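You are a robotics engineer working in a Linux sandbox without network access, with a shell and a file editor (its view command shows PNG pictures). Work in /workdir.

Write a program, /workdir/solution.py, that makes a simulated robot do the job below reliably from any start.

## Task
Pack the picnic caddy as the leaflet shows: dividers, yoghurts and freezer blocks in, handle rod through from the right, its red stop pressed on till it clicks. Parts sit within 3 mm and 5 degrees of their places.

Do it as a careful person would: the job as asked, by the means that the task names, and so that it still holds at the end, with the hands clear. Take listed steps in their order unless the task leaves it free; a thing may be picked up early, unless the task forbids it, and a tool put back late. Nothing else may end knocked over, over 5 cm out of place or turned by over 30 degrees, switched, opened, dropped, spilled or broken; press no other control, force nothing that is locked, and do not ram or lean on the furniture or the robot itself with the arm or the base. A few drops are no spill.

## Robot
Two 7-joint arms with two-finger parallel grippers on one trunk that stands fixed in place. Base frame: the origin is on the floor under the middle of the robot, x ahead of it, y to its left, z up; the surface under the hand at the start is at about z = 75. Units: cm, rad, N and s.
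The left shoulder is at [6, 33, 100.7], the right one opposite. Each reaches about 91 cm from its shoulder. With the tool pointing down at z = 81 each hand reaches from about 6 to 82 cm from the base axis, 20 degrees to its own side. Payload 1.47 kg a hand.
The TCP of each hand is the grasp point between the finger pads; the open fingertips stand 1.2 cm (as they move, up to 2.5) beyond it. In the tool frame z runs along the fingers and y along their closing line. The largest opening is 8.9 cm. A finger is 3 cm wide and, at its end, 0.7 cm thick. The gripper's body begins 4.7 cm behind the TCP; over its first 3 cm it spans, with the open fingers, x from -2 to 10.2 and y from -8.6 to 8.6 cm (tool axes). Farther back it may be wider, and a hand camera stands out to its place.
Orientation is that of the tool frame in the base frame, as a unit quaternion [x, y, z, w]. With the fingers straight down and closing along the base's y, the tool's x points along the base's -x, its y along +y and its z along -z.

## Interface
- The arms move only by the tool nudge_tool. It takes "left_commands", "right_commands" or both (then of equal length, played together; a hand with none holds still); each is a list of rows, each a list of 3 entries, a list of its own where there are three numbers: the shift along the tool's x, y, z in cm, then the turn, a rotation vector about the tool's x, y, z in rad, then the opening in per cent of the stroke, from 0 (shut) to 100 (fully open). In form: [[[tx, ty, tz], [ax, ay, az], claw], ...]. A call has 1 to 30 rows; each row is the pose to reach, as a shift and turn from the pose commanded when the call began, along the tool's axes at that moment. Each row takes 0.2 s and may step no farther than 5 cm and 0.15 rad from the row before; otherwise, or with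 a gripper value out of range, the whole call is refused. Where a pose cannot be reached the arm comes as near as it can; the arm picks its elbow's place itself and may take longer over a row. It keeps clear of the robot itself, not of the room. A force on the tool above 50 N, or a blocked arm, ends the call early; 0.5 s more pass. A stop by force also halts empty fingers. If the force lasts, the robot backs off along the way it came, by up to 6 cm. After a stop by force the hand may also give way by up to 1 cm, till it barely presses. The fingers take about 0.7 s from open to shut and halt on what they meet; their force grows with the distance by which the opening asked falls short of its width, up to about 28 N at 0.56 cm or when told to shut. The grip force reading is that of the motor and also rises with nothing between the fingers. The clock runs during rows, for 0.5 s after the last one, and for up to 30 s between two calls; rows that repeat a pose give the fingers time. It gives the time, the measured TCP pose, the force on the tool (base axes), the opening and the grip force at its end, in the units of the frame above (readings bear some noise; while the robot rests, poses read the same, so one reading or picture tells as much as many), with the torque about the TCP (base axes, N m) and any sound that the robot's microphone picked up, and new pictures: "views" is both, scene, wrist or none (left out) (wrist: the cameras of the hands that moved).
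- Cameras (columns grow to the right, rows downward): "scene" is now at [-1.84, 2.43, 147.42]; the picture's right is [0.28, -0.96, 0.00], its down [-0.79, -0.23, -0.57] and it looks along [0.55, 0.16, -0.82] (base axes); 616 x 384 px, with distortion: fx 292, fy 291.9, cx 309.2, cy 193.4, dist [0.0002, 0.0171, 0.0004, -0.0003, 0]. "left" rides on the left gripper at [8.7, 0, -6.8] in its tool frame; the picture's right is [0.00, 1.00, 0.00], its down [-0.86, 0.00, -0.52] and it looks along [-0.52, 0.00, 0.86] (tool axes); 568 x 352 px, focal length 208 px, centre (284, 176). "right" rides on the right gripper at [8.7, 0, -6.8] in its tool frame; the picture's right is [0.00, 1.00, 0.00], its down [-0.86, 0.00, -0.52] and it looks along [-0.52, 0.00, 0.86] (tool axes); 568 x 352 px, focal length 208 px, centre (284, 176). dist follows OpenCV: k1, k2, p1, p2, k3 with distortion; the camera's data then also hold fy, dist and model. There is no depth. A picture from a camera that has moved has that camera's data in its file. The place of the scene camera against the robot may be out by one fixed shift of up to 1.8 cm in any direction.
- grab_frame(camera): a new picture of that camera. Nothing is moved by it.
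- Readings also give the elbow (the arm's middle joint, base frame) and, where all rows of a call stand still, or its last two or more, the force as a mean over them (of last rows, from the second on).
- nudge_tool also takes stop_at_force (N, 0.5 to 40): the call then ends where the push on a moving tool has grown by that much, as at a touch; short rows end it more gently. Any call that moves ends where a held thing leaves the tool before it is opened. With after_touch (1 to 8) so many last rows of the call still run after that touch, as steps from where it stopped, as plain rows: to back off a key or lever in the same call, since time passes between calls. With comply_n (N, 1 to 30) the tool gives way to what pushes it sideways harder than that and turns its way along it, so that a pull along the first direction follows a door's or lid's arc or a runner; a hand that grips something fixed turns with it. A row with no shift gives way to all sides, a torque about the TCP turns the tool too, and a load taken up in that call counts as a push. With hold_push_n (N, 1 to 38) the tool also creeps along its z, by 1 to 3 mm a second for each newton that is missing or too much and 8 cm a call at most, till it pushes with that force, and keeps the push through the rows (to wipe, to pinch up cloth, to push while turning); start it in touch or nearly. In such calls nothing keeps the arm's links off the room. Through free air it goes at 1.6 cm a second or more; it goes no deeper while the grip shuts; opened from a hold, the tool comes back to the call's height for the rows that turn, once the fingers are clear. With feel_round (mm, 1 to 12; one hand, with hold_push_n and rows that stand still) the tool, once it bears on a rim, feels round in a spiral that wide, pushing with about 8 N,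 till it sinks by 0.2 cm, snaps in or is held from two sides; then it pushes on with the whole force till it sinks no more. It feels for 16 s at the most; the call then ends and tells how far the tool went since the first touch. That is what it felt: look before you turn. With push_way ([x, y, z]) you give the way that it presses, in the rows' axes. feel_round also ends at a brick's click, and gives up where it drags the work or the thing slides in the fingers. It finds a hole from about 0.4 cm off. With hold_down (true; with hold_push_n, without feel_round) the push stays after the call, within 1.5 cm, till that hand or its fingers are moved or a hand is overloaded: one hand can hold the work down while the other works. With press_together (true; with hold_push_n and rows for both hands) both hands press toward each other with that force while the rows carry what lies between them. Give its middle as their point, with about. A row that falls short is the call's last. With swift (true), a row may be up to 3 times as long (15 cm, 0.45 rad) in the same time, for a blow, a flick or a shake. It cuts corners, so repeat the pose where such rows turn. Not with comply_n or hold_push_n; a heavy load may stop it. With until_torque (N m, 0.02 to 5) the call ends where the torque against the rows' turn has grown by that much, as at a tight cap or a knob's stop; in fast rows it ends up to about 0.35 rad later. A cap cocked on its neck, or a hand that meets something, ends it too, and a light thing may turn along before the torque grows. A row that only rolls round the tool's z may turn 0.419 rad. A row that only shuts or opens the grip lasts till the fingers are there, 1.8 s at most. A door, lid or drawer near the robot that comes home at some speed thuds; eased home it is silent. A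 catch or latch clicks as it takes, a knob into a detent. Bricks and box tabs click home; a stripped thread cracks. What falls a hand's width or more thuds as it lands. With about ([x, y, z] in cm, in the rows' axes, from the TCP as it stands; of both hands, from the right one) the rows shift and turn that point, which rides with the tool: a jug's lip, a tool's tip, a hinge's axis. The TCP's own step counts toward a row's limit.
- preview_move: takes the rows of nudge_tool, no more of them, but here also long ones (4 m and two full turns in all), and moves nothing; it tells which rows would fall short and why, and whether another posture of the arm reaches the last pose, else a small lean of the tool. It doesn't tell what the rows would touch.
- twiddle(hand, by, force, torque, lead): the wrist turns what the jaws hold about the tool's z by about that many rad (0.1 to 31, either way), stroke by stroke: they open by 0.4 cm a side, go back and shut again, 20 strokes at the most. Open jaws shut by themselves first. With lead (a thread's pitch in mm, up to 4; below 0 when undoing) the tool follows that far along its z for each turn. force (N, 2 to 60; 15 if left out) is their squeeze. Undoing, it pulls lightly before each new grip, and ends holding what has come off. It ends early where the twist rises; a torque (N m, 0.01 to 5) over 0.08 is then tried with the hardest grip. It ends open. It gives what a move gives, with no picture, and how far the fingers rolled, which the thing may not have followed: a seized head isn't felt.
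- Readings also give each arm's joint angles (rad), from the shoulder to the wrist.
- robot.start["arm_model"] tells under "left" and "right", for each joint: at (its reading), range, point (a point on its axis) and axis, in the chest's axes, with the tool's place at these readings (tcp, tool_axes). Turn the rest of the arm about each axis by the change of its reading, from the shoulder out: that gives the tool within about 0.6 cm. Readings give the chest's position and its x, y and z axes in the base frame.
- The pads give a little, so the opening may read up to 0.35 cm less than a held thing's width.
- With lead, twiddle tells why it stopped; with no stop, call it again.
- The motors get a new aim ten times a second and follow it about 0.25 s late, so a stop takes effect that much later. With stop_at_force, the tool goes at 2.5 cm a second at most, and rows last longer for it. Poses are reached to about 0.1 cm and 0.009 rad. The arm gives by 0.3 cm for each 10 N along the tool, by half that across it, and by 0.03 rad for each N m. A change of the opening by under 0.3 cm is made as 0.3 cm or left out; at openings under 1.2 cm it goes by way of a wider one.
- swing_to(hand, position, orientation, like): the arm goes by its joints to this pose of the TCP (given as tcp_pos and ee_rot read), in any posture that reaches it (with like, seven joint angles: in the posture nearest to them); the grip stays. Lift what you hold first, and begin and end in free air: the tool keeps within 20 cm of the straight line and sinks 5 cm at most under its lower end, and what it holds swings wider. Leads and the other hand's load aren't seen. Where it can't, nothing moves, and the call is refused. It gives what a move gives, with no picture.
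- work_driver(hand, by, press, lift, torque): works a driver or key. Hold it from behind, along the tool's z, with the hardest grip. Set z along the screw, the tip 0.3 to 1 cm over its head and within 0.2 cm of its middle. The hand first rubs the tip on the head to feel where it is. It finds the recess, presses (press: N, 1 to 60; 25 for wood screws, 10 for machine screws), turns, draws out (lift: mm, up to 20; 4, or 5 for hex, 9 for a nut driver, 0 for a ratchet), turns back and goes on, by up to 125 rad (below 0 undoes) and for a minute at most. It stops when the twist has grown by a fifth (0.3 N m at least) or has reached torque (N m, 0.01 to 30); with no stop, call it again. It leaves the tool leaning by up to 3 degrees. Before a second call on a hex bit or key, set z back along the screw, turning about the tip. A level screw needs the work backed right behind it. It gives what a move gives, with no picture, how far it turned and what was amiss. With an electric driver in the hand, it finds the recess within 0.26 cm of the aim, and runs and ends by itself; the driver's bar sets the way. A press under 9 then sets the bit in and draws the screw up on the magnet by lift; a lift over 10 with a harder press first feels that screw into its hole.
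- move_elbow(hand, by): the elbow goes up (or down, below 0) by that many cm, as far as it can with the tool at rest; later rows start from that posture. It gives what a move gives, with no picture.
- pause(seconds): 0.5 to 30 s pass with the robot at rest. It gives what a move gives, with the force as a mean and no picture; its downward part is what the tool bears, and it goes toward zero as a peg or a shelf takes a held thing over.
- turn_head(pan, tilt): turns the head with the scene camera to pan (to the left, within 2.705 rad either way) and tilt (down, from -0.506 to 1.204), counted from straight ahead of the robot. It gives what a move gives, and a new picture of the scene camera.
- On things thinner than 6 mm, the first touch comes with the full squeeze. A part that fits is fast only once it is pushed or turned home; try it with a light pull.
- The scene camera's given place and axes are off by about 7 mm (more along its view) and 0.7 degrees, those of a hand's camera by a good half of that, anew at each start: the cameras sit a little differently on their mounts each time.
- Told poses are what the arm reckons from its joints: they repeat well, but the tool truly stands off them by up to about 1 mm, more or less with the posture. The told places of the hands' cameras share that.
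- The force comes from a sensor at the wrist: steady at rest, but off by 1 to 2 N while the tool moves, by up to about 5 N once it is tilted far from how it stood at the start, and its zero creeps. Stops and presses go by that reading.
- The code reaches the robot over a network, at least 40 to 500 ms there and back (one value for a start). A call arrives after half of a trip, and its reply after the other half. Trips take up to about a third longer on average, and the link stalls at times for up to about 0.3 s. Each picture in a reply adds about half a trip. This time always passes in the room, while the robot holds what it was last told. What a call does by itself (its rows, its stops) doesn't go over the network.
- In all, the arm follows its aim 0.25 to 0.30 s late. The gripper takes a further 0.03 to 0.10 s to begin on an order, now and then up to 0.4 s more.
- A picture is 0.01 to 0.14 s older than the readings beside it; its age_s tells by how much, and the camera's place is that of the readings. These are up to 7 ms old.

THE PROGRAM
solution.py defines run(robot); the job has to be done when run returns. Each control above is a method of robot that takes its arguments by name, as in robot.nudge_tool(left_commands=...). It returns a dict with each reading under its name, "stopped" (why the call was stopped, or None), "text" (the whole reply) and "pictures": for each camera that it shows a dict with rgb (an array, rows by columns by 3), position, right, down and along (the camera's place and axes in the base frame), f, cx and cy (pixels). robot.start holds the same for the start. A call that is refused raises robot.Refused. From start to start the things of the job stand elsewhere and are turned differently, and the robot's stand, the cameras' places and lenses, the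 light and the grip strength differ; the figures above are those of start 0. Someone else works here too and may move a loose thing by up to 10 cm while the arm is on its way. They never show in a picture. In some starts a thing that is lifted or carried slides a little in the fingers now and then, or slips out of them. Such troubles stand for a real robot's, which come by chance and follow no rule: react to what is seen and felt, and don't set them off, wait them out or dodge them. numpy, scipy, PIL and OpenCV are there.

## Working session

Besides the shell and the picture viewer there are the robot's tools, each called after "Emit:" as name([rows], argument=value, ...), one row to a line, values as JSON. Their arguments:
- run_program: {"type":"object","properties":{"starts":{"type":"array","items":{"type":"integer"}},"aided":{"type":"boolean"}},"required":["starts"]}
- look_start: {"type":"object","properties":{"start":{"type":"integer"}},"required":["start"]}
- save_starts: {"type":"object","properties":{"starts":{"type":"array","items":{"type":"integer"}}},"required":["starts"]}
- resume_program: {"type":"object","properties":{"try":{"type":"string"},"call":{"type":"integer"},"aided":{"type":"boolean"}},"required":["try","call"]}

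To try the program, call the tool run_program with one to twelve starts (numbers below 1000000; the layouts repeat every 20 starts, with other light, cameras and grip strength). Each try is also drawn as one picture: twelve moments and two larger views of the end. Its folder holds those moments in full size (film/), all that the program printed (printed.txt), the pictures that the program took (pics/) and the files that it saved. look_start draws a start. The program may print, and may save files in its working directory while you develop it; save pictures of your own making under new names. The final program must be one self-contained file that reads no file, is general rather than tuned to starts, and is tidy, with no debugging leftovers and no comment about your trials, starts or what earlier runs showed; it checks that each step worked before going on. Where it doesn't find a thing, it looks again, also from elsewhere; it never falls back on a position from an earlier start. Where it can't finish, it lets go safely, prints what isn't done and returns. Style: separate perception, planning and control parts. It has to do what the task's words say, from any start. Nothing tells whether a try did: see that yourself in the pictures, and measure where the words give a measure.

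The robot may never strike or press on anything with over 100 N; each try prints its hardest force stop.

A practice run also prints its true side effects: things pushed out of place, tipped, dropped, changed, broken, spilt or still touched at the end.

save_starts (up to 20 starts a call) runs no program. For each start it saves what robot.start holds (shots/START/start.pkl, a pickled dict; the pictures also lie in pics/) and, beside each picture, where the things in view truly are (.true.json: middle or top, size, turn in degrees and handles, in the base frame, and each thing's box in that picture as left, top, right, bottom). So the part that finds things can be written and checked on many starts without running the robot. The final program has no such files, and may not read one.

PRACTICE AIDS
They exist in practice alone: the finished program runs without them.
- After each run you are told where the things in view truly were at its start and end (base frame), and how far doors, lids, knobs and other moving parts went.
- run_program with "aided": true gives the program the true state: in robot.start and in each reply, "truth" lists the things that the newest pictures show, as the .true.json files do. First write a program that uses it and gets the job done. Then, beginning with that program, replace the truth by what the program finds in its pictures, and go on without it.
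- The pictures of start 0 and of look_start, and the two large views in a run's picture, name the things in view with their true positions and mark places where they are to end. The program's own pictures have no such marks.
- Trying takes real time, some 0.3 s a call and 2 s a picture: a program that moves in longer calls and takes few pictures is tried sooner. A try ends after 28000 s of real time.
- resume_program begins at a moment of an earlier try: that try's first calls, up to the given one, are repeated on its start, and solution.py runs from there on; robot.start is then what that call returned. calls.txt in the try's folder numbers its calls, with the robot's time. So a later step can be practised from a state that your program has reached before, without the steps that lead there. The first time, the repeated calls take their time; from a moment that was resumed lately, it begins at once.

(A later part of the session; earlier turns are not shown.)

```bash
cd /workdir && cat src/a_geom.py src/b_kit.py
```

```text
from functools import lru_cache

import cv2
import numpy as np
from scipy.linalg import block_diag
from scipy.spatial import ConvexHull
from scipy.spatial.transform import Rotation

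# Lengths are in cm and angles in degrees, unless a name or a docstring says otherwise.
# A pose is a 4 x 4 matrix.

# ======================================================================================
# Geometry
# ======================================================================================

X, Y, Z = np.eye(3)


def unit(v):
    v = np.asarray(v, float)
    return v / np.maximum(np.linalg.norm(v, axis=-1, keepdims=True), 1e-12)


def rotation(vector):
    return Rotation.from_rotvec(np.array(vector, float)).as_matrix()


def rotvec(matrix):
    return Rotation.from_matrix(matrix[:3, :3]).as_rotvec()


def pose(position=(0, 0, 0), matrix=np.eye(3)):
    result = np.eye(4)
    result[:3, :3], result[:3, 3] = matrix[:3, :3], position
    return result


def shift(x=0.0, y=0.0, z=0.0):
    return pose((x, y, z))


def turn(axis, degrees):
    return pose(matrix=rotation(np.radians(degrees) * np.asarray(axis, float)))


def flat(x, y, z, yaw):
    return shift(x, y, z) @ turn(Z, yaw)


def inverse(frame):
    return pose(-frame[:3, :3].T @ frame[:3, 3], frame[:3, :3].T)


def apply(frame, points):
    return np.asarray(points, float) @ frame[:3, :3].T + frame[:3, 3]


def adjoint(frame):
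    """Turns a small shift and turn in a frame's own axes into one in its parent's."""
    axes = frame[:3, :3]
    return np.block([[axes, np.cross(frame[:3, 3], axes.T).T], [np.zeros((3, 3)), axes]])


def moved(frame, offset):
    """The frame shifted along the base's axes."""
    return pose(frame[:3, 3] + offset, frame)


def yaw_of(frame):
    return float(np.degrees(np.arctan2(frame[1, 0], frame[0, 0])))


def wrap(angle, period=360.0):
    return (angle + period / 2) % period - period / 2


def angle_between(a, b):
    return float(np.degrees(np.arccos(np.clip(unit(a) @ unit(b), -1, 1))))


def gap(a, b):
    """Distance and angle between two poses."""
    return (float(np.linalg.norm(a[:3, 3] - b[:3, 3])),
            float(np.degrees(np.linalg.norm(rotvec(inverse(a) @ b)))))


def box(xs, ys, zs):
    return np.array([(x, y, z) for x in xs for y in ys for z in zs], float)


def ring(radius, z, count):
    angles = np.arange(count) * 2 * np.pi / count
    return np.c_[radius * np.cos(angles), radius * np.sin(angles), np.full(count, z)]


def blunt_box(xs, ys, zs, chamfer):
    inner = [np.array(span) + [chamfer, -chamfer] for span in (xs, ys, zs)]
    return np.vstack([box(xs, *inner[1:]), box(inner[0], ys, inner[2]), box(*inner[:2], zs)])


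class Solids:
    """A union of convex solids, each given by its corners."""

    def __init__(self, corners):
        self.corners = [np.asarray(c, float) for c in corners]
        hulls = [np.unique(ConvexHull(c).equations.round(5), axis=0) for c in self.corners]
        self.planes = np.tile([0.0, 0, 0, -1], (len(hulls), max(map(len, hulls)), 1))
        for row, hull in zip(self.planes, hulls):
            row[:len(hull)] = hull
        self.normals = self.planes[..., :3].reshape(-1, 3).T.astype('f4')
        self.low, self.high = np.vstack(self.corners).min(0), np.vstack(self.corners).max(0)

    def depth(self, points):
        """Roughly the signed distance of each point from the surface, below 0 inside."""
        heights = (points @ self.normals).reshape(len(points), *self.planes.shape[:2])
        return (heights + self.planes[..., 3]).max(2).min(1)

    def may_block(self, eye, points):
        """Whether the line from the eye to each point passes through the bounding box."""
        crossings = (np.array([self.low, self.high]) - eye)[:, None] / (points - eye + 1e-9)
        return np.maximum(crossings.min(0).max(1), 0) < np.minimum(crossings.max(0).min(1), 1)

    def blocks(self, eye, points, margin=0.08):
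        """Whether the line from the eye to each point passes through a solid."""
        rays = (points - eye).astype('f4')
        rate = (rays @ self.normals).reshape(len(points), *self.planes.shape[:2])
        rate[rate == 0] = 1e-9
        crossing = -(self.planes[..., :3] @ eye + self.planes[..., 3]).astype('f4') / rate
        enter = np.where(rate < 0, crossing, 0).max(2)
        leave = np.where(rate > 0, crossing, 1).min(2)
        length = np.linalg.norm(rays, axis=1)[:, None]
        return ((np.minimum(leave, 1) - np.maximum(enter, 0)) * length > margin).any(1)


class Shape(Solids):
    """Solids together with points along the edges that a camera can see."""

    def __init__(self, corners, spacing=0.4, rims=(), profile=None):
        super().__init__(corners)
        self.profile, self.spacing = profile, spacing
        found = [] if profile is not None else [self._sharp_edges()]
        for radius, frame in rims:
            circle = ring(radius, 0, max(16, int(2 * np.pi * radius / spacing)))
            found.append((apply(frame, circle), unit(np.cross(Z, circle)) @ frame[:3, :3].T))
        self.points, self.tangents = (np.vstack(part) for part in zip(*found))
        self.skeleton = np.vstack([self.points, *self.corners])

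    def _sharp_edges(self):
        points, tangents = [], []
        for corners in self.corners:
            hull = ConvexHull(corners)
            for face, neighbours in enumerate(hull.neighbors):
                for other in neighbours[neighbours > face]:
                    if hull.equations[face, :3] @ hull.equations[other, :3] < 0.999:
                        a, b = corners[np.intersect1d(hull.simplices[face], hull.simplices[other])]
                        count = max(1, round(np.linalg.norm(b - a) / self.spacing))
                        points.append(a + np.outer((np.arange(count) + 0.5) / count, b - a))
                        tangents.append(np.tile(unit(b - a), (count, 1)))
        points, tangents = np.vstack(points), np.vstack(tangents)
        across = unit(np.cross(tangents, [0.31, 0.57, 0.76]))
        filled = np.mean([self.depth(points + 0.02 * (c * across + s * np.cross(tangents, across))) < 0
                          for c, s, _ in ring(1, 0, 20)], axis=0)
        return points[filled < 0.42], tangents[filled < 0.42]

    def edges(self, eye):
        """Edge points and their tangents, with the outline of a round shape seen from the eye."""
        points, tangents = [self.points], [self.tangents]
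        profile = self.profile or []
        for (r0, z0), (r1, z1) in zip(profile, profile[1:]):
            if z1 - z0 < 0.3:
                continue
            cosine = (r0 + (r1 - r0) / (z1 - z0) * (eye[2] - z0)) / max(np.hypot(*eye[:2]), 1e-6)
            if abs(cosine) >= 1:
                continue
            count = max(1, round((z1 - z0) / self.spacing))
            for side in (-1, 1):
                angle = np.arctan2(eye[1], eye[0]) + side * np.arccos(cosine)
                out = np.array([np.cos(angle), np.sin(angle), 0])
                a, b = r0 * out + z0 * Z, r1 * out + z1 * Z
                points.append(a + np.outer((np.arange(count) + 0.5) / count, b - a))
                tangents.append(np.tile(unit(b - a), (count, 1)))
        return np.vstack(points), np.vstack(tangents)


def turned_shape(profile, rims, spacing):
    """A shape that is round about its z axis, from (radius, height) pairs."""
    slices = [np.vstack([ring(r0, z0, 16), ring(r1, z1, 16)])
              for (r0, z0), (r1, z1) in zip(profile, profile[1:]) if z1 > z0]
    circles = [(profile[i][0], shift(z=profile[i][1])) for i in rims]
    return Shape(slices, spacing, circles, profile)


# ======================================================================================
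# The kit and the gripper
# ======================================================================================
# The caddy's frame lies on the table under its middle: x to the right and y to the back,
# for someone who faces its label. Every part's frame lies in the part's middle.

CADDY_HALF_LENGTH, CADDY_HALF_WIDTH = 12.14, 6.24
GABLE_INSIDE, WALL_INSIDE, LINER = 11.49, 5.75, 0.3
WALL_TOP, FLOOR_TOP = 5.48, 0.7
GROOVE_WIDTH, GROOVES = 0.6, (-5.68, 0.0, 5.68)
HOLE_HEIGHT, HOLE_RADIUS, CADDY_HEIGHT = 14.04, 0.74, 15.8
DIVIDER_HEIGHT, DIVIDER_THICKNESS = 4.8, 0.5
ROD_TIP, ROD_SHOULDER, ROD_NECK, ROD_END = -13.5, -12.4, 12.1, 13.5
TABLE_TOP, TRAY_FLOOR, TRAY_RIM = 75.0, 0.4, 1.2


def caddy_shape():
    half, wide, slot = CADDY_HALF_LENGTH, CADDY_HALF_WIDTH, GROOVE_WIDTH / 2
    ear = [(1.72, 11.0)] + [(1.72 * c, CADDY_HEIGHT - 1.72 * (1 - s)) for c, s, _ in ring(1, 0, 24)[:7]]
    roof = [(wide, 0), (wide, 5.83), (1.7, 12.28)]
    corners = [box((-half, half), (-wide, wide), (0, FLOOR_TOP))]
    holes = []
    stops = [-GABLE_INSIDE - slot, *GROOVES, GABLE_INSIDE + slot]
    for s in (-1, 1):
        faces = (s * GABLE_INSIDE, s * half)
        for outline in (roof, ear):
            corners.append([(x, t * y, z) for x in faces for y, z in outline for t in (-1, 1)])
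        holes += [(HOLE_RADIUS, shift(x, 0, HOLE_HEIGHT) @ turn(Y, 90)) for x in faces]
        corners.append(box((-half, half), (s * WALL_INSIDE, s * wide), (0, WALL_TOP)))
        for a, b in zip(stops, stops[1:]):
            corners.append(box((a + slot, b - slot), (s * (WALL_INSIDE - LINER), s * WALL_INSIDE),
                               (0, WALL_TOP)))
        for t in (-1, 1):
            corners.append(box((s * (GABLE_INSIDE - LINER), s * GABLE_INSIDE),
                               (t * slot, t * WALL_INSIDE), (0, WALL_TOP)))
    return Shape(corners, 0.5, holes)


def divider_shape(length, slots, side):
    """A plate along x, with slots from its middle to its upper (side 1) or lower edge."""
    faces, edge, slot = np.array([-0.5, 0.5]) * DIVIDER_THICKNESS, side * DIVIDER_HEIGHT / 2, 0.29
    stops = [-length / 2 - slot, *slots, length / 2 + slot]
    teeth = [box((a + slot, b - slot), faces, (0, edge)) for a, b in zip(stops, stops[1:])]
    return Shape([box((-length / 2, length / 2), faces, (0, -edge))] + teeth, 0.3)


def tray_shape():
    outline = [(15 - 1.2 * (1 - c), 10.5 - 1.2 * (1 - s)) for c, s, _ in ring(1, 0, 12)[:4]]
    floor = [(i * x, j * y, z) for x, y in outline for i in (-1, 1) for j in (-1, 1) for z in (0, TRAY_FLOOR)]
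    rims = [box((-14, 14), (s * 10.1, s * 10.5), (0, TRAY_RIM)) for s in (-1, 1)]
    rims += [box((s * 14.6, s * 15), (-9.5, 9.5), (0, TRAY_RIM)) for s in (-1, 1)]
    return Shape([floor] + rims, 1.0)


YOGHURT = turned_shape([(1.66, -4.9), (1.66, -3.65), (2.19, -1.75), (2.12, -0.2), (2.33, 4.0), (2.33, 4.9)],
                       (0, 5), 0.4)
SHAPES = {
    'caddy': caddy_shape(),
    'tray': tray_shape(),
    'short divider': divider_shape(11.4, (0.0,), 1),
    'long divider': divider_shape(22.8, GROOVES, -1),
    'freezer block': Shape([blunt_box((-2.17, 2.17), (-2.17, 2.17), (-4.85, 3.97), 0.24),
                            np.vstack([ring(0.88, 3.9, 12), ring(0.88, 4.85, 12)])], 0.45),
    'grape yoghurt': YOGHURT,
    'orange yoghurt': YOGHURT,
    'rod': turned_shape([(0.3, ROD_TIP), (0.41, ROD_TIP + 0.12), (0.41, ROD_SHOULDER), (0.55, ROD_SHOULDER),
                         (0.675, ROD_SHOULDER + 0.13), (0.675, ROD_NECK), (1.125, ROD_NECK),
                         (1.125, ROD_END - 0.35), (0.8, ROD_END)], (0, 1, 4, 6, 7, 8), 0.3),
    'stop': turned_shape([(1.15, -0.9), (1.15, 0.62), (0.87, 0.9)], (0, 1, 2), 0.2),
}

FULL_OPENING = 8.89
PAD_HALF_WIDTH, PAD_THICKNESS, PAD_LENGTH = 1.5, 0.65, 3.8
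PAD_MIDDLE = 1.6 * Z
CAMERA_PLACE = np.array([8.7, 0, -6.8])


def fingertip(opening):
    """How far the fingertips stand beyond the TCP; they swing on links."""
    return float(np.sqrt(5.5 ** 2 - (opening / 2 - 0.9) ** 2) - 2.95)


def gripper_corners(opening):
    """The gripper in its tool frame: the two pads first, the camera last."""
    half, tip = opening / 2, fingertip(opening)
    knuckle, knuckle_z = np.interp(opening, (0, 2.5, 5.2, 8.9), (5.1, 5.9, 6.9, 8.3)), -3.7 - 0.35 * opening
    pads, links = [], []
    for s in (-1, 1):
        pads.append(box((-PAD_HALF_WIDTH, PAD_HALF_WIDTH), (s * half, s * (half + PAD_THICKNESS)),
                        (tip - PAD_LENGTH, tip)))
        links.append(box((-0.85, 0.85), (s * (half + 0.3), s * (half + 1.3)), (tip - 4.5, tip - 1.0)))
        outline = [(half + 0.3, tip - 3.8), (half + 1.7, tip - 3.8), (knuckle, knuckle_z),
                   (4.5, -8.5), (1.5, -8.5), (0.9 + 0.3 * half, -4.7)]
        links.append([(x, s * y, z) for y, z in outline for x in (-1.3, 1.3)])
    body = np.vstack([box((-2.3, 2.9), (-5, 5), (-4.7,)), box((-3.6, 3.6), (-5, 5), (-11, -16))])
    return pads + links + [body, box((-5.5, -2), (-2, 2), (-7.5, -12)), box((6.5, 10.2), (-2, 2), (-6.2, -9.5))]



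@lru_cache(None)
def gripper_shape(opening):
    """The gripper with the wrist behind it."""
    return Shape(gripper_corners(opening) + [box((-4.5, 4.5), (-4.5, 4.5), (-16, -28))], 0.5)
```

```bash
cd /workdir && cat src/c_fit.py src/e_plan.py src/f_arms.py
```

```text
# ======================================================================================
# Perception: cameras and model fitting
# ======================================================================================

HANDS = ('left', 'right')
OPPONENT = np.array([[0.33, 0.34, 0.33], [0.8, -0.8, 0.0], [0.4, 0.4, -0.8]], 'f4')


class Mount:
    """What is known of one camera: the error of its told place, and its colour cast."""

    def __init__(self, spread):
        self.error = np.eye(4)
        self.spread = np.array(spread, float)
        self.gains = np.ones(3, 'f4')


class View:
    """One picture, with the camera's pose and the state of both hands."""

    def __init__(self, name, picture, mount, tools, openings):
        self.name, self.mount, self.tools, self.openings = name, mount, tools, openings
        self.rgb = np.asarray(picture['rgb'])
        axes = np.array([picture[key] for key in ('right', 'down', 'along')], float).T
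        self.told = pose(picture['position'], Rotation.from_matrix(axes).as_matrix())
        self.focal = np.array([picture['f'], picture.get('fy', picture['f'])], float)
        self.centre = np.array([picture['cx'], picture['cy']], float) - 0.5
        if picture.get('dist') is not None:
            lens = np.array([[self.focal[0], 0, self.centre[0]], [0, self.focal[1], self.centre[1]], [0, 0, 1]])
            self.rgb = cv2.undistort(self.rgb, lens, np.array(picture['dist'], float))
        self.size = np.array(self.rgb.shape[1::-1])
        self.colours = self.rgb.astype('f4') @ OPPONENT.T
        self.wobble = np.eye(4)
        self.grippers = [(Solids(gripper_corners(openings[hand])[:-1 if hand == name else None]), tools[hand])
                         for hand in HANDS]

    @property
    def camera(self):
        return self.told @ self.mount.error @ self.wobble

    def project(self, points):
        """Pixels of points in the base frame, and whether they fall inside the picture."""
        local = apply(inverse(self.camera), points)
        pixels = local[..., :2] / np.maximum(local[..., 2:], 0.1) * self.focal + self.centre
        inside = (local[..., 2] > 1) & ((pixels > 3) & (pixels < self.size - 4)).all(-1)
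        return pixels, inside

    def rays(self, pixels):
        local = (np.asarray(pixels, float) - self.centre) / self.focal
        return np.concatenate([local, np.ones_like(local[..., :1])], -1) @ self.camera[:3, :3].T

    def on_level(self, pixels, height):
        """Where the pixels' rays meet a horizontal plane."""
        rays, eye = self.rays(pixels), self.camera[:3, 3]
        return eye + rays * ((height - eye[2]) / np.minimum(rays[..., 2:], -1e-3))


class Body:
    """A thing with a pose: in the base frame, a hand's tool frame or another body's frame."""

    def __init__(self, kind, frame, carrier=None):
        self.kind, self.shape, self.pose, self.carrier = kind, SHAPES[kind], frame, carrier
        self.support = 0.0

    def at(self, tools=None):
        """The pose in the base frame, with the hands at these poses."""
        if self.carrier in HANDS:
            return tools[self.carrier] @ self.pose
        return self.carrier.at(tools) @ self.pose if self.carrier else self.pose

    def stiffness(self, spread):
        """Inverse covariance in the body's axes, of a spread in its carrier's axes.

        A held body turns about the pads, any other about its own origin.
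        """
        pivot = PAD_MIDDLE if self.carrier in HANDS else self.pose[:3, 3]
        rates = adjoint(shift(*-pivot) @ self.pose) / spread[:, None]
        return rates.T @ rates


def hidden(view, points, others, margin=0.08):
    """Which points in the base frame lie behind a gripper or one of the bodies."""
    result = np.zeros(len(points), bool)
    eye = view.camera[:3, 3]
    for solids, frame in view.grippers + [(body.shape, body.at(view.tools)) for body in others]:
        back = inverse(frame)
        local_eye, local = apply(back, eye), apply(back, points)
        near = ~result & solids.may_block(local_eye, local)
        if near.any():
            result[near] = solids.blocks(local_eye, local[near], margin)
    return result


class Trace:
    """The edge points of a body that one view shows."""

    def __init__(self, view, body, others):
        self.view, self.body = view, body
        frame, eye = body.at(view.tools), view.camera[:3, 3]
        local_eye = apply(inverse(frame), eye)
        points, tangents = body.shape.edges(local_eye)
        keep = view.project(apply(frame, points))[1]
        keep[keep] = ~body.shape.blocks(local_eye, points[keep])
        points, tangents = points[keep], tangents[keep]
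        rays = points - local_eye
        sideways = unit(np.cross(rays, tangents)) * np.linalg.norm(rays, axis=1)[:, None] / view.focal[0]
        keep = np.abs((unit(rays) * tangents).sum(1)) < 0.97
        for offset in (-2, 2):
            keep &= ~hidden(view, apply(frame, points + offset * sideways), others, 0.3)
        covered = [body.shape.blocks(local_eye, local_eye + 3 * (rays + offset * sideways), 0.0)
                   for offset in (-0.7, 0.7)]
        tangents = np.where((covered[1] & ~covered[0])[:, None], -tangents, tangents)
        self.points, self.tangents = points[keep], tangents[keep]
        self.outline = (covered[0] != covered[1])[keep]

    def place(self):
        """Camera-frame points, pixels and pixel normals, which point outward on the outline."""
        view = self.view
        frame = inverse(view.camera) @ self.body.at(view.tools)
        local = apply(frame, self.points)
        normals = unit(np.cross(local, self.tangents @ frame[:3, :3].T)[:, :2])
        return local, local[:, :2] / local[:, 2:] * view.focal + view.centre, normals, frame

    def measure(self, reach):
        """Look along each normal for the edge; keep where it is and how distinct."""
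        _, pixels, normals, _ = self.place()
        step = 0.5 if reach < 5 else 1.0
        offsets = np.arange(-np.ceil(reach / step) - 2, np.ceil(reach / step) + 3) * step
        along = normals[:, ::-1] * [1, -1]
        profile = 0
        for tap in (-1.2, 0, 1.2):
            at = ((pixels + tap * along)[:, None] + offsets[:, None] * normals[:, None]).astype('f4')
            profile = profile + cv2.remap(self.view.colours, at[..., 0], at[..., 1], cv2.INTER_CUBIC,
                                          borderMode=cv2.BORDER_REPLICATE) / 3
        slope = np.linalg.norm(profile[:, 2:] - profile[:, :-2], axis=2) / (2 * step)
        before, middle, after = slope[:, :-2], slope[:, 1:-1], slope[:, 2:]
        peaks = np.where((middle >= before) & (middle > after), middle, 0)
        best = (peaks * np.exp(-0.5 * (offsets[2:-2] / (0.6 * reach)) ** 2)).argmax(1)
        a, b, c = (values[np.arange(len(best)), best] for values in (before, peaks, after))
        found = offsets[2:-2][best] + step * np.clip(0.5 * (a - c) / np.minimum(a - 2 * b + c, -1e-6), -0.5, 0.5)
        self.targets = pixels + found[:, None] * normals
        self.strength = b ** 2 / (b ** 2 + 8.0 ** 2)

    def linearise(self):
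        """Residuals in pixels, and their rates for a small motion of the body and of the camera."""
        local, pixels, normals, frame = self.place()
        lateral = normals * self.view.focal / local[:, 2:]
        rate = np.c_[lateral, -(lateral * local[:, :2]).sum(1) / local[:, 2]]
        turned = rate @ frame[:3, :3]
        return (((self.targets - pixels) * normals).sum(1),
                np.c_[turned, np.cross(self.points, turned)], -np.c_[rate, np.cross(local, rate)])


def spreads(x, y, z, about_x, about_y, about_z):
    return np.array([x, y, z, *np.radians([about_x, about_y, about_z])])


VIEW_WOBBLE = spreads(0.05, 0.05, 0.05, 0.1, 0.1, 0.1)


def fit(views, free, others=(), mounts=(), reaches=(4, 3, 2, 2, 1.5)):
    """Move bodies, and camera mounts, till the bodies' edges lie on those in the views.

    free maps each body to how far it may be from its present pose, along and about its
    carrier's axes. Each body's support becomes the share of its outline that was found in place.
    """
    slots = ([(body, 'pose', body.stiffness(spread)) for body, spread in free.items()]
             + [(mount, 'error', np.diag(mount.spread ** -2)) for mount in mounts]
             + [(view, 'wobble', np.diag(VIEW_WOBBLE ** -2)) for view in views])
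    index = {id(owner): np.arange(6 * i, 6 * i + 6) for i, (owner, _, _) in enumerate(slots)}
    for view in views:
        view.wobble = np.eye(4)
    origins = [np.eye(4) if field == 'error' else getattr(owner, field) for owner, field, _ in slots]
    stiffness = block_diag(*[block for _, _, block in slots])
    everything = list(dict.fromkeys([*free, *others]))
    for reach in reaches:
        traces = [Trace(view, body, [other for other in everything if other is not body])
                  for view in views for body in free]
        traces = [trace for trace in traces if len(trace.points) > 3]
        for trace in traces:
            trace.measure(reach)
        for scale in (0.6 * reach, 0.3 * reach, 0.25 * reach):
            strays = [inverse(origin) @ getattr(owner, field) for origin, (owner, field, _) in zip(origins, slots)]
            matrix = stiffness.copy()
            vector = -stiffness @ np.concatenate([np.r_[stray[:3, 3], rotvec(stray)] for stray in strays])
            for trace in traces:
                residual, by_body, by_camera = trace.linearise()
                weight = trace.strength * np.where(trace.outline, 1.0, 0.4) / (1 + (residual / scale) ** 2)
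                terms = [(trace.body, by_body), (trace.view, by_camera), (trace.view.mount, by_camera),
                         (trace.body.carrier, by_body @ adjoint(inverse(trace.body.pose)))]
                columns = np.concatenate([index[id(owner)] for owner, _ in terms if id(owner) in index])
                rates = np.hstack([rate for owner, rate in terms if id(owner) in index])
                matrix[np.ix_(columns, columns)] += rates.T @ (weight[:, None] * rates)
                vector[columns] += rates.T @ (weight * residual)
            for (owner, field, _), step in zip(slots, np.linalg.solve(matrix, vector).reshape(-1, 6)):
                setattr(owner, field, getattr(owner, field) @ pose(step[:3], rotation(step[3:])))
    for body in free:
        hits = [((np.abs(t.linearise()[0]) < 1.0) & (t.strength > 0.15))[t.outline] for t in traces if t.body is body]
        hits = np.concatenate(hits) if hits else []
        body.support = float(np.mean(hits)) if len(hits) > 8 else 0.0
    return traces



# ======================================================================================
# Planning: reach, clearance and paths
# ======================================================================================

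SHOULDERS = {'left': np.array([6, 33, 100.7]), 'right': np.array([6, -33, 100.7])}
SIDES = {'left': 1, 'right': -1}
OTHER = {'left': 'right', 'right': 'left'}
UPPER_ARM, FOREARM, FOREARM_BEND, WRIST_OFFSET, WRIST_LENGTH = 29.8, 35.1, 0.222, 7.6, 24.7
TOOL_DOWN = pose(matrix=np.diag([-1.0, 1, -1]))


def pointing(position, yaw, pitch=0.0):
    """A tool pose that points down; its camera looks toward yaw, raised by pitch."""
    return shift(*position) @ turn(Z, yaw) @ turn(Y, -pitch) @ TOOL_DOWN


def lean_and_yaw(tool):
    lean = unit(np.cross(-Z, tool[:3, 2])) * np.radians(angle_between(-Z, tool[:3, 2]))
    return lean, yaw_of(rotation(-lean) @ (tool @ TOOL_DOWN)[:3, :3])


def posture(hand, tool):
    """The wrist, the elbow and the last joint's angle, with the elbow on top."""
    along, shoulder = tool[:3, 2], SHOULDERS[hand]
    wrist = flange = tool[:3, 3] - WRIST_LENGTH * along - shoulder
    for _ in range(4):
        stretch, normal = np.linalg.norm(wrist), unit(np.cross(Z, wrist))
        cosine = (stretch ** 2 + FOREARM ** 2 - UPPER_ARM ** 2) / (2 * stretch * FOREARM)
        from_elbow = rotation(normal * np.arccos(np.clip(cosine, -1, 1))) @ unit(wrist)
        hinge = np.cross(rotation(normal * FOREARM_BEND) @ from_elbow, along)
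        hinge = unit(np.sign(hinge @ normal) * hinge + 0.3 * (normal - (normal @ along) * along))
        wrist = flange - WRIST_OFFSET * np.cross(along, hinge)
    roll = SIDES[hand] * np.degrees(np.arctan2(hinge @ tool[:3, 0], -hinge @ tool[:3, 1]))
    return shoulder + wrist, shoulder + wrist - FOREARM * from_elbow, float(roll)


def strain(hand, tool):
    """0 where the arm holds this pose with ease, 1 at the limit of what it should be asked."""
    wrist, _, roll = posture(hand, tool)
    stretch = np.linalg.norm(wrist - SHOULDERS[hand])
    return max(0.0, (stretch - 58) / 5.3, (26 - stretch) / 10, (abs(roll) - 125) / 35)


def limbs(hand, tool, opening, elbow=None):
    """Balls, as rows of x, y, z and radius, that enclose a gripper and its forearm."""
    wrist, planned_elbow, _ = posture(hand, tool)
    elbow = planned_elbow if elbow is None else elbow
    balls = [(8.5, 0, -7.7, 2.9), (4.5, 0, -10, 2), (-1, 0, -10, 5), (0, 0, -17, 5), (0, 0, -WRIST_LENGTH, 5.5)]
    for side in (-1, 1):
        balls += [(0, side * (opening / 2 + 0.3), 0.5, 2.2), (0, side * (2.6 + 0.33 * opening), -5.5, 3.2)]
    balls = np.array(balls)
    balls[:, :3] = apply(tool, balls[:, :3])
    return np.vstack([balls, np.c_[np.linspace(wrist, elbow, 6), np.full(6, 6.0)]])


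def gap_between(balls, others):
    distances = np.linalg.norm(balls[:, None, :3] - others[:, :3], axis=2)
    return float((distances - balls[:, 3:] - others[:, 3]).min())


def extent(hand, tools, opening, bodies):
    """Points in the tool frame of a gripper and of whatever it holds."""
    held = [apply(inverse(tools[hand]) @ body.at(tools), body.shape.skeleton)
            for body in bodies if holder(body) == hand]
    return np.vstack([gripper_shape(round(opening, 1)).skeleton, *held])


def holder(body):
    return holder(body.carrier) if isinstance(body.carrier, Body) else body.carrier


def clearance(shape, frame, obstacles, limit=1.5):
    """The gap between a shape at a pose and some resting bodies, counted up to a limit."""
    least = limit
    for body in obstacles:
        relative = inverse(body.at()) @ frame
        for a, b, transform in ((shape, body.shape, relative), (body.shape, shape, inverse(relative))):
            points = apply(transform, a.skeleton)
            points = points[((points > b.low - limit) & (points < b.high + limit)).all(1)]
            if len(points):
                least = min(least, float(b.depth(points).min()))
    return least


def room_for(tool, opening, obstacles, rises=(0, 1.5, 3.5, 6)):
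    """The gripper's least gap from the obstacles and the table, on its way down to a pose."""
    shape = gripper_shape(round(opening, 1))
    above_table = apply(tool, shape.skeleton)[:, 2].min() - TABLE_TOP
    return min(above_table + 0.3, *(clearance(shape, moved(tool, rise * Z), obstacles) for rise in rises))


class Skyline:
    """The height that a hand and its load have to keep over each spot of the table."""

    CELL, CORNER, SIZE = 0.5, np.array([-20.0, -110.0]), (280, 440)
    SIDEWAYS, ABOVE = 2.0, 1.3

    def __init__(self, bodies, back):
        heights = np.full(self.SIZE, TABLE_TOP + 1.0, 'f4')
        for depth, height in BEHIND_THE_TRAYS:
            heights[self.cells([back + depth, 0])[0]:] = TABLE_TOP + height
        solids = [apply(body.at(), corners) for body in bodies if not holder(body) for corners in body.shape.corners]
        layer = np.zeros_like(heights)
        for corners in sorted(solids, key=lambda corners: corners[:, 2].max()):
            outline = cv2.convexHull(self.cells(corners)[:, ::-1].astype(np.int32))
            cv2.fillConvexPoly(layer, outline, float(corners[:, 2].max()))
        width = 2 * round(self.SIDEWAYS / self.CELL) + 1
        disc = cv2.getStructuringElement(cv2.MORPH_ELLIPSE, (width, width))
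        self.heights = cv2.dilate(np.maximum(heights, layer), disc) + self.ABOVE

    def cells(self, points):
        cells = np.round((np.asarray(points)[..., :2] - self.CORNER) / self.CELL).astype(int)
        return np.clip(cells, 0, np.array(self.SIZE) - 1)

    def lack(self, points):
        """By how much the points would have to rise to be clear."""
        return float((self.heights[tuple(self.cells(points).T)] - points[:, 2]).max())


BEHIND_THE_TRAYS = ((4.0, 10.5), (12.0, 18.0), (15.5, 28.0))


def line(start, goal, step, turning=None):
    """Poses from one to another; turning is roughly the change of yaw, if it isn't the least."""
    (lean0, yaw0), (lean1, yaw1) = lean_and_yaw(start), lean_and_yaw(goal)
    sweep = wrap(yaw1 - yaw0) if turning is None else turning + wrap(yaw1 - yaw0 - turning)
    way = goal[:3, 3] - start[:3, 3]
    count = max(np.linalg.norm(way) / step, (np.radians(abs(sweep)) + np.linalg.norm(lean1 - lean0)) / 0.135)
    return [pose(start[:3, 3] + t * way, rotation(lean0 + t * (lean1 - lean0))) @ turn(Z, yaw0 + t * sweep) @ TOOL_DOWN
            for t in np.linspace(0, 1, max(1, int(np.ceil(count))) + 1)[1:]]


def flight(start, goal, turning, points, skyline, step=4.0):
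    """Poses from start to goal: straight up, across above the skyline, and straight down."""
    across = [start] + line(start, goal, 2.0, turning)
    heights = np.array([frame[2, 3] + max(0.0, skyline.lack(apply(frame, points))) for frame in across])
    for _ in heights:
        heights[1:-1] = np.maximum(heights[1:-1], np.maximum(heights[2:], heights[:-2]) - 2.0)
    heights = np.minimum(np.maximum.accumulate(heights), np.maximum.accumulate(heights[::-1])[::-1])
    across = [moved(frame, (height - frame[2, 3]) * Z) for frame, height in zip(across, heights)]
    corners = [across[0], across[0], *across[1:], across[-1], goal]
    poses = [start]
    for corner in corners:
        poses += line(poses[-1], corner, step)
    return thinned(poses, step)


def thinned(poses, step):
    """Drop poses that the rows can skip; a repeated pose stays, as a rest at a corner."""
    result = [poses[0]]
    for here, after in zip(poses[1:], poses[2:]):
        distance, angle = gap(result[-1], after)
        if distance > step + 0.2 or angle > 7.8 or min(gap(here, after)[0], gap(here, result[-1])[0]) < 1e-6:
            result.append(here)
    return result[1:] + [poses[-1]]


def outlooks(eye, target):
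    """Tool poses whose camera sits at the eye and has the target below the fingers."""
    bearing = np.degrees(np.arctan2(*(target - eye)[1::-1]))
    ahead = np.array([-np.sin(0.42), 0, np.cos(0.42)])
    for twist in (0, 20, -20, 40, -40, 60, -60):
        tool = pointing((0, 0, 0), bearing + twist, angle_between(-Z, target - eye) - np.degrees(0.42))
        swing = unit(np.cross(tool[:3, :3] @ ahead, target - eye))
        tool = turn(swing, max(0.0, angle_between(tool[:3, :3] @ ahead, target - eye) - 15)) @ tool
        yield abs(twist) / 100, moved(tool, eye - apply(tool, CAMERA_PLACE))


# ======================================================================================
# Control: the arms
# ======================================================================================

class Trouble(Exception):
    """A step did not work out."""


class Arms:
    """Moves the hands to poses in the base frame and keeps the latest readings."""

    def __init__(self, robot):
        self.robot, self.state = robot, robot.start
        self.asked = self.openings
        self.clicked = False

    @property
    def tools(self):
        return {hand: pose(self.state[f'{hand}_tcp_pos'], Rotation.from_quat(self.state[f'{hand}_ee_rot']).as_matrix())
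                for hand in HANDS}

    @property
    def openings(self):
        return {hand: float(self.state[f'{hand}_opening']) for hand in HANDS}

    def note(self, reply):
        self.state = reply
        self.clicked |= 'click' in str(reply.get('sound', ''))
        return reply['stopped']

    def send(self, hand, steps, **options):
        """One call, with poses relative to the commanded one; tells why it was stopped, if so."""
        claw = float(np.clip(100 * self.asked[hand] / FULL_OPENING, 0, 100))
        rows = [[step[:3, 3].tolist(), rotvec(step).tolist(), claw] for step in steps]
        return self.note(self.robot.nudge_tool(**{f'{hand}_commands': rows}, **options))

    def follow(self, hand, poses, **options):
        origin = self.tools[hand]
        poses = line(origin, poses[0], 4.5)[:-1] + poses
        while poses:
            count = 1
            while count < min(30, len(poses)) and gap(origin, poses[count])[1] < 165:
                count += 1
            stopped = self.send(hand, [inverse(origin) @ frame for frame in poses[:count]], **options)
            if stopped:
                return stopped
            origin, poses = poses[count - 1], poses[count:]
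        return None

    def go(self, hand, goal, step=2.0):
        """Move in a straight line through free air."""
        self.arrive(hand, goal, self.follow(hand, line(self.tools[hand], goal, step) + [goal]))

    def arrive(self, hand, goal, stopped):
        distance, angle = gap(self.tools[hand], goal)
        if stopped or distance > 1.0 or angle > 4:
            raise Trouble(f'the {hand} hand fell short by {distance:.1f} cm ({stopped or "out of reach"})')

    def feel(self, hand, goal, force, step=0.15):
        """Move in a straight line till the push has grown by the force; tells whether it did."""
        return bool(self.follow(hand, line(self.tools[hand], goal, step), stop_at_force=force))

    def grip(self, hand, opening):
        """Ask for an opening; gives the one that the fingers came to."""
        self.asked[hand] = opening
        self.send(hand, [np.eye(4)] * 2)
        return self.openings[hand]

    def load(self, hand):
        """Force and torque on the tool at rest, in the base's axes."""
        self.note(self.robot.pause(seconds=0.5))
        return np.array(self.state[f'{hand}_mean force']), np.array(self.state[f'{hand}_torque'])

    def turning(self, hand, goal):
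        """Roughly the change of yaw toward a pose that keeps the last joint within its range."""
        return SIDES[hand] * (posture(hand, goal)[2] - np.degrees(self.state[f'{hand}_joint angles'][6]))

    def limbs(self, hand):
        return limbs(hand, self.tools[hand], self.openings[hand], np.array(self.state[f'{hand}_elbow']))

    def raise_elbow(self, hand):
        """Turning the hand swings the elbow out; bring it back on top, away from the room."""
        wanted, elbow = posture(hand, self.tools[hand])[1], np.array(self.state[f'{hand}_elbow'])
        if np.linalg.norm(elbow - wanted) > 10 and elbow[2] < wanted[2] - 1:
            self.note(self.robot.move_elbow(hand=hand, by=float(wanted[2] - elbow[2] + 1)))

    def travel(self, hand, poses):
        """Follow a long path through free air, minding the elbow on the way."""
        goal = poses[-1]
        while poses:
            start = self.tools[hand]
            count = next((i for i, frame in enumerate(poses[:-6]) if gap(start, frame)[1] > 95), len(poses))
            self.arrive(hand, goal if count == len(poses) else poses[count - 1], self.follow(hand, poses[:count]))
            self.raise_elbow(hand)
            poses = poses[count:]
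```

```bash
cd /workdir && cat src/g_job.py
```

```text
# ======================================================================================
# The job
# ======================================================================================

RESTING = spreads(0.6, 0.6, 0.04, 0.2, 0.2, 4)
HELD = spreads(0.6, 0.12, 0.6, 0.8, 8, 0.8)
SEATED = spreads(0.04, 0.04, 0.02, 0.2, 0.2, 0.3)
WIDTHS = {'short divider': 0.5, 'long divider': 0.5, 'freezer block': 4.3, 'grape yoghurt': 4.65,
          'orange yoghurt': 4.65, 'rod': 1.35, 'stop': 2.3, 'caddy': 0.8}


def cell(column, row, height):
    return shift(5.68 * (column - 2.5), 2.84 * row, FLOOR_TOP + height / 2)


BACK, FRONT = 1, -1
LEAFLET = (
    [('short divider', flat(x, 0, FLOOR_TOP + DIVIDER_HEIGHT / 2, 90)) for x in GROOVES]
    + [('long divider', shift(z=FLOOR_TOP + DIVIDER_HEIGHT / 2))]
    + [('freezer block', cell(column, row, 9.7)) for column, row in ((2, BACK), (3, FRONT))]
    + [('grape yoghurt', cell(column, BACK, 9.8)) for column in (1, 3, 4)]
    + [('orange yoghurt', cell(column, FRONT, 9.8)) for column in (1, 2, 4)]
)


def top_grips(kind):
    """Tool poses in the frame of an upright part that take it from above."""
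    reach = fingertip(WIDTHS[kind])
    if 'divider' in kind:
        return [pointing((x, 0, DIVIDER_HEIGHT / 2 - 1.9 + reach), yaw)
                for x in ((0,) if kind == 'short divider' else (-2.84, 2.84)) for yaw in (0, 180)]
    if kind == 'freezer block':
        return [pointing((0, 0, 2.0 + reach), yaw) for yaw in range(0, 360, 90)]
    return [pointing((0, 0, 3.2 + reach), yaw) for yaw in range(0, 360, 45)]


class Job:
    def __init__(self, robot):
        self.robot, self.arms = robot, Arms(robot)
        self.mounts = {hand: Mount(spreads(0.4, 0.4, 0.5, 0.6, 0.6, 0.6)) for hand in HANDS}
        self.mounts['scene'] = Mount(spreads(1.2, 1.2, 1.2, 0.8, 0.8, 0.8))
        self.caddy, self.trays, self.parts = None, [], []

    @property
    def bodies(self):
        return [self.caddy, *self.trays, *self.parts]

    def obstacles(self, *apart_from):
        return [body for body in self.bodies if body not in apart_from and not holder(body)]

    def look(self, camera):
        picture = self.robot.grab_frame(camera=camera)['pictures'][camera]
        return View(camera, picture, self.mounts[camera], self.arms.tools, self.arms.openings)

    def track(self, views, *bodies):
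        free = {body: HELD if body.carrier in HANDS else RESTING for body in bodies}
        if self.caddy in bodies:
            free.update({part: SEATED for part in self.parts if part.carrier is self.caddy and part not in free})
        fit(views, free, self.bodies, reaches=(8, 5, 3, 2, 1.5))

    def fly(self, hand, goal):
        arms = self.arms
        back = max(tray.pose[0, 3] for tray in self.trays) + 10.5
        points = extent(hand, arms.tools, arms.openings[hand], self.bodies)
        poses = flight(arms.tools[hand], goal, arms.turning(hand, goal), points, Skyline(self.bodies, back))
        least = min(gap_between(limbs(hand, frame, arms.openings[hand]), arms.limbs(OTHER[hand])) for frame in poses)
        if least < 4: print('  arms gap', hand, round(least, 1))
        if least < 0.5:
            raise Trouble('arms in each other\'s way')
        arms.travel(hand, poses)

    def above(self, hand, goal):
        """The lowest pose over a goal that is clear of everything."""
        back = max(tray.pose[0, 3] for tray in self.trays) + 10.5
        points = extent(hand, self.arms.tools, self.arms.openings[hand], self.bodies)
        return moved(goal, max(0.0, Skyline(self.bodies, back).lack(apply(goal, points))) * Z)

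    def park(self, hand):
        tray = self.trays[HANDS.index(hand)].pose[:3, 3]
        spot = np.array([np.clip(tray[0], 40, 48), tray[1] + SIDES[hand] * 8, 104])
        if np.linalg.norm(self.arms.tools[hand][:3, 3] - spot) > 3:
            bearing = np.degrees(np.arctan2(*(spot - SHOULDERS[hand])[1::-1]))
            self.fly(hand, pointing(spot, bearing + SIDES[hand] * 120))

    def watch_from(self, hand, eye, target):
        cost, tool = min(((cost + strain(hand, tool), tool) for cost, tool in outlooks(eye, target)),
                         key=lambda option: option[0])
        self.fly(hand, tool)

    def calibrate(self):
        views = []
        for hand, spot in (('right', self.trays[1].pose[:3, 3]),
                           ('left', 0.65 * self.caddy.pose[:3, 3] + 0.35 * self.trays[0].pose[:3, 3])):
            spot = np.array([max(spot[0], 42), spot[1], 99])
            bearing = np.degrees(np.arctan2(*(spot - SHOULDERS[hand])[1::-1]))
            for roll, pitch in ((50, 12), (140, 0), (230, 12), (310, 0)):
                self.fly(hand, pointing(spot, bearing + SIDES[hand] * roll, pitch))
                views.append(self.look(hand))
            if hand == 'right':
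                self.park(hand)
        fit(views, {body: RESTING for body in [self.caddy] + self.parts}, self.trays,
            [self.mounts[hand] for hand in HANDS], (8, 6, 4, 3, 2, 1.5))

    def pick(self, part, hand, grip):
        arms, width = self.arms, WIDTHS[part.kind]
        arms.grip(hand, width + 1.7)
        self.fly(hand, moved(part.pose @ grip, 3.5 * Z))
        self.track([self.look(hand)], part)
        arms.go(hand, moved(part.pose @ grip, 2.5 * Z))
        if arms.feel(hand, part.pose @ grip, 8, 0.5):
            raise Trouble(f'the fingers met something on their way to the {part.kind}')
        held = arms.grip(hand, width - 0.3 if 'yoghurt' in part.kind else 0)
        if not width - 0.5 < held < width + 0.3:
            raise Trouble(f'the {part.kind} is not between the fingers')
        part.pose, part.carrier = inverse(arms.tools[hand]) @ part.pose, hand
        arms.go(hand, moved(arms.tools[hand], 2.5 * Z), 0.8)

    def align(self, part, place, cameras, tolerance, tries=3):
        """Bring a held part to a pose in the caddy's frame, by eye."""
        hand, corners = part.carrier, box(*zip(part.shape.low, part.shape.high))
        for _ in range(tries):
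            self.track([self.look(camera) for camera in cameras], self.caddy, part)
            error = apply(inverse(self.caddy.pose) @ part.at(self.arms.tools), corners) - apply(place, corners)
            print('  align', part.kind, (error.mean(0)).round(2), np.abs(error).max(0).round(2), round(part.support, 2), round(self.caddy.support, 2))
            if np.abs(error[:, 1:] if part.kind in ('rod', 'stop') else error[:, :2]).max() < tolerance and np.abs(error).max() < 0.3:
                return
            self.arms.go(hand, self.holding(part, place), 1.0)

    def holding(self, part, place):
        return self.caddy.pose @ place @ inverse(part.pose)

    def let_go(self, part, gap_=0.5):
        hand = part.carrier
        part.pose, part.carrier = inverse(self.caddy.pose) @ part.at(self.arms.tools), self.caddy
        self.arms.grip(hand, max(1.25, WIDTHS[part.kind] + gap_))
        self.arms.go(hand, moved(self.arms.tools[hand], 3.5 * Z), 1.0)

    def choose(self, kind, place):
        options = []
        turns = (0, 180) if 'divider' in kind else (0,)
        width = WIDTHS[kind]
        for grip in top_grips(kind):
            for angle in turns:
                end = self.caddy.pose @ place @ turn(Z, angle) @ grip
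                tight = room_for(end, max(1.25, width + 0.5), self.obstacles())
                for part in self.parts:
                    if part.kind == kind and part.carrier is None:
                        begin = part.pose @ grip
                        for hand in ('left',) if 'divider' in kind else HANDS:
                            cost = max(strain(hand, moved(begin, 5 * Z)), strain(hand, moved(end, 12 * Z)))
                            options.append((cost, tight, part, hand, grip, place @ turn(Z, angle)))
        best = None
        for cost, tight, part, hand, grip, target in sorted(options, key=lambda o: o[0] - 2 * min(o[1], 0.6))[:12]:
            tight = min(tight, room_for(part.pose @ grip, width + 1.7, self.obstacles(part)))
            total = cost + (3 * cost if cost > 1 else 0) - 2 * min(tight, 0.6) + (10 if tight < 0.1 else 0)
            if best is None or total < best[0]:
                best = (total, cost, tight, part, hand, grip, target)
        print('choose', kind, best[4], round(best[1], 2), round(best[2], 2), best[3].pose[:3, 3].round(1), round(lean_and_yaw(best[3].pose @ best[5])[1]), round(lean_and_yaw(self.caddy.pose @ best[6] @ best[5])[1]))
        return best[3:]

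    def put_divider(self, kind, place):
        arms = self.arms
        part, hand, grip, place = self.choose(kind, place)
        self.pick(part, hand, grip)
        x = place[0, 3] if kind == 'short divider' else 2.0
        self.watch_from('right', apply(self.caddy.pose, (x + 19, -19, 25)), apply(self.caddy.pose, (x, 0, 6)))
        rise = WALL_TOP - FLOOR_TOP
        hover = shift(z=rise + 0.35) @ place
        if kind == 'long divider':
            askew = shift(z=rise + 1.2) @ place @ turn(Z, 18)
            self.fly(hand, self.above(hand, self.holding(part, askew)))
            self.track([self.look(camera) for camera in HANDS], self.caddy, part)
            print(arms.feel(hand, self.holding(part, askew), 6, 0.5))
            self.align(part, askew, HANDS, 0.15, 1)
            print(arms.feel(hand, self.holding(part, hover), 6, 0.5), arms.load(hand))
        else:
            self.fly(hand, self.holding(part, shift(z=1.5) @ hover))
            self.align(part, hover, HANDS, 0.0, 1)
        self.align(part, hover, HANDS, 0.07, 4)
        print(' free', arms.load(hand))
        for attempt in range(4):
            z0 = arms.tools[hand][2, 3]
            goal = moved(arms.tools[hand], (self.holding(part, place)[2, 3] - 0.3 - z0) * Z)
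            hit = arms.feel(hand, goal, 5, 0.17)
            short = arms.tools[hand][2, 3] - self.holding(part, place)[2, 3]
            print(' down', hit, round(short, 2), arms.load(hand))
            self.track([self.look(camera) for camera in HANDS], self.caddy, part)
            now = inverse(place) @ inverse(self.caddy.pose) @ part.at(arms.tools)
            print('  at', now[:3, 3].round(2), np.degrees(rotvec(now)).round(2))
            if short < 0.5:
                break
            arms.go(hand, self.holding(part, hover), 0.5)
            self.align(part, hover, HANDS, 0.05, 3)
        self.let_go(part)

    def put_item(self, kind, place):
        arms = self.arms
        part, hand, grip, place = self.choose(kind, place)
        self.park(OTHER[hand])
        self.pick(part, hand, grip)
        print(' held', arms.openings[hand], arms.state[f'{hand}_grip_force'], arms.load(hand))
        self.fly(hand, self.above(hand, self.holding(part, place)))
        rise = (arms.tools[hand] - self.holding(part, place))[2, 3]
        self.align(part, shift(z=rise) @ place, [hand], 0.1, 1)
        print(arms.feel(hand, self.holding(part, shift(z=1.0) @ place), 5, 0.5))
        self.align(part, shift(z=1.0) @ place, [hand], 0.08, 2)
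        hit = arms.feel(hand, self.holding(part, shift(z=-0.4) @ place), 3, 0.1)
        print(' down', hit, (arms.tools[hand] - self.holding(part, place))[:3, 3].round(2), arms.load(hand))
        self.let_go(part)
        self.track([self.look(hand)], self.caddy, part)
        now = inverse(place) @ part.pose
        print('  at', now[:3, 3].round(2), np.degrees(rotvec(now)).round(2), part.support)

    def part(self, kind):
        return next(part for part in self.parts if part.kind == kind)

    def regrip(self, part, hand, grip):
        """Take over a part that the other hand holds."""
        arms, giver = self.arms, part.carrier
        arms.grip(hand, WIDTHS[part.kind] + 1.9)
        self.fly(hand, moved(part.at(arms.tools) @ grip, 3.0 * Z))
        self.track([self.look(hand), self.look(giver)], part)
        arms.go(hand, moved(part.at(arms.tools) @ grip, 2.3 * Z))
        print(' regrip', arms.feel(hand, part.at(arms.tools) @ grip, 6, 0.4), arms.grip(hand, 0), arms.load(hand))
        part.pose, part.carrier = inverse(arms.tools[hand]) @ part.at(arms.tools), hand
        arms.grip(giver, WIDTHS[part.kind] + 1.9)
        arms.go(giver, moved(arms.tools[giver], 4 * Z))

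    def put_rod(self):
        arms, rod = self.arms, self.part('rod')
        self.park('right')
        self.pick(rod, 'left', rod_grip(-4.5, 0))
        middle = [self.caddy.pose[0, 3] - 4, 5, TABLE_TOP + 20]
        self.fly('left', self.above('left', flat(*middle, -90) @ turn(Y, 90) @ inverse(rod.pose)))
        self.regrip(rod, 'right', rod_grip(ROD_NECK - 1.8, 180))
        self.fly('right', self.holding(rod, rod_place(CADDY_HALF_LENGTH + 3)))
        self.watch_from('left', apply(self.caddy.pose, (11, -18, 28)), apply(self.caddy.pose, (15, 0, 13)))
        self.align(rod, rod_place(CADDY_HALF_LENGTH + 0.6), HANDS, 0.1, 4)
        print(' hole 1', arms.feel('right', self.holding(rod, rod_place(CADDY_HALF_LENGTH - 3)), 4, 0.17), arms.load('right'))
        self.align(rod, rod_place(CADDY_HALF_LENGTH - 3), HANDS, 0.15, 1)
        self.fly('left', pointing(apply(self.caddy.pose, (-8, -3, 23)), yaw_of(self.caddy.pose)))
        print(' on', arms.feel('right', self.holding(rod, rod_place(-9)), 9, 0.5), arms.load('right'))
        self.regrip(rod, 'left', rod_grip(ROD_TIP + 4.5, 0))
        self.watch_from('right', apply(self.caddy.pose, (12, -21, 24)), apply(self.caddy.pose, (-5, 0, 12)))
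        self.align(rod, rod_place(-GABLE_INSIDE + 0.6), HANDS, 0.12, 3)
        print(' hole 2', arms.feel('left', self.holding(rod, rod_place(-13.9)), 5, 0.17), arms.load('left'))
        self.let_go(rod, 1.5)
        self.track([self.look(camera) for camera in HANDS], self.caddy, rod)
        print(rod.pose, rod.support)

    def put_stop(self):
        arms, stop = self.arms, self.part('stop')
        stop.pose = flat(*stop.pose[:3, 3], 100)
        self.pick(stop, 'left', STOP_GRIP)
        self.fly('left', self.holding(stop, stop_place(4)))
        self.align(stop, stop_place(2.5), HANDS, 0.1, 2)
        arms.grip('right', 0)
        behind = self.caddy.pose @ pointing((ROD_END + 0.04 + PAD_HALF_WIDTH, 0, HOLE_HEIGHT + 1.0), 180)
        self.fly('right', behind @ shift(1.2))
        print(' back', arms.feel('right', behind @ shift(-0.3), 2.5, 0.1), (inverse(behind) @ arms.tools['right'])[:3, 3], arms.load('right'))
        self.align(stop, stop_place(1.5), ['left'], 0.06, 3)
        start = arms.tools['left']
        for i in range(14):
            arms.send('left', [pose(start[:3, :3].T @ self.caddy.pose[:3, 0] * 0.1 * k) for k in (1, 2, 3)])
            f = arms.load('left')[0] @ self.caddy.pose[:3, :3]
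            print(' press', (inverse(self.caddy.pose) @ stop.at(arms.tools))[:3, 3].round(2), f.round(1), arms.state['right_mean force'], arms.clicked)
            if arms.clicked or f[0] < -37:
                break
        self.look('left')
        print(arms.state['text'])


def rod_grip(along, yaw):
    return turn(Y, -90) @ pointing((along, 0, fingertip(1.35) - 1.2), yaw)


def rod_place(tip):
    return shift(tip - ROD_TIP, 0, HOLE_HEIGHT) @ turn(Y, 90)


def stop_place(short):
    return shift(ROD_SHOULDER + 0.04 - 0.9 - short, 0, HOLE_HEIGHT - 0.065) @ turn(Y, -90)


STOP_GRIP = pointing((0.74, 0, 2.4), 0, -45)
```

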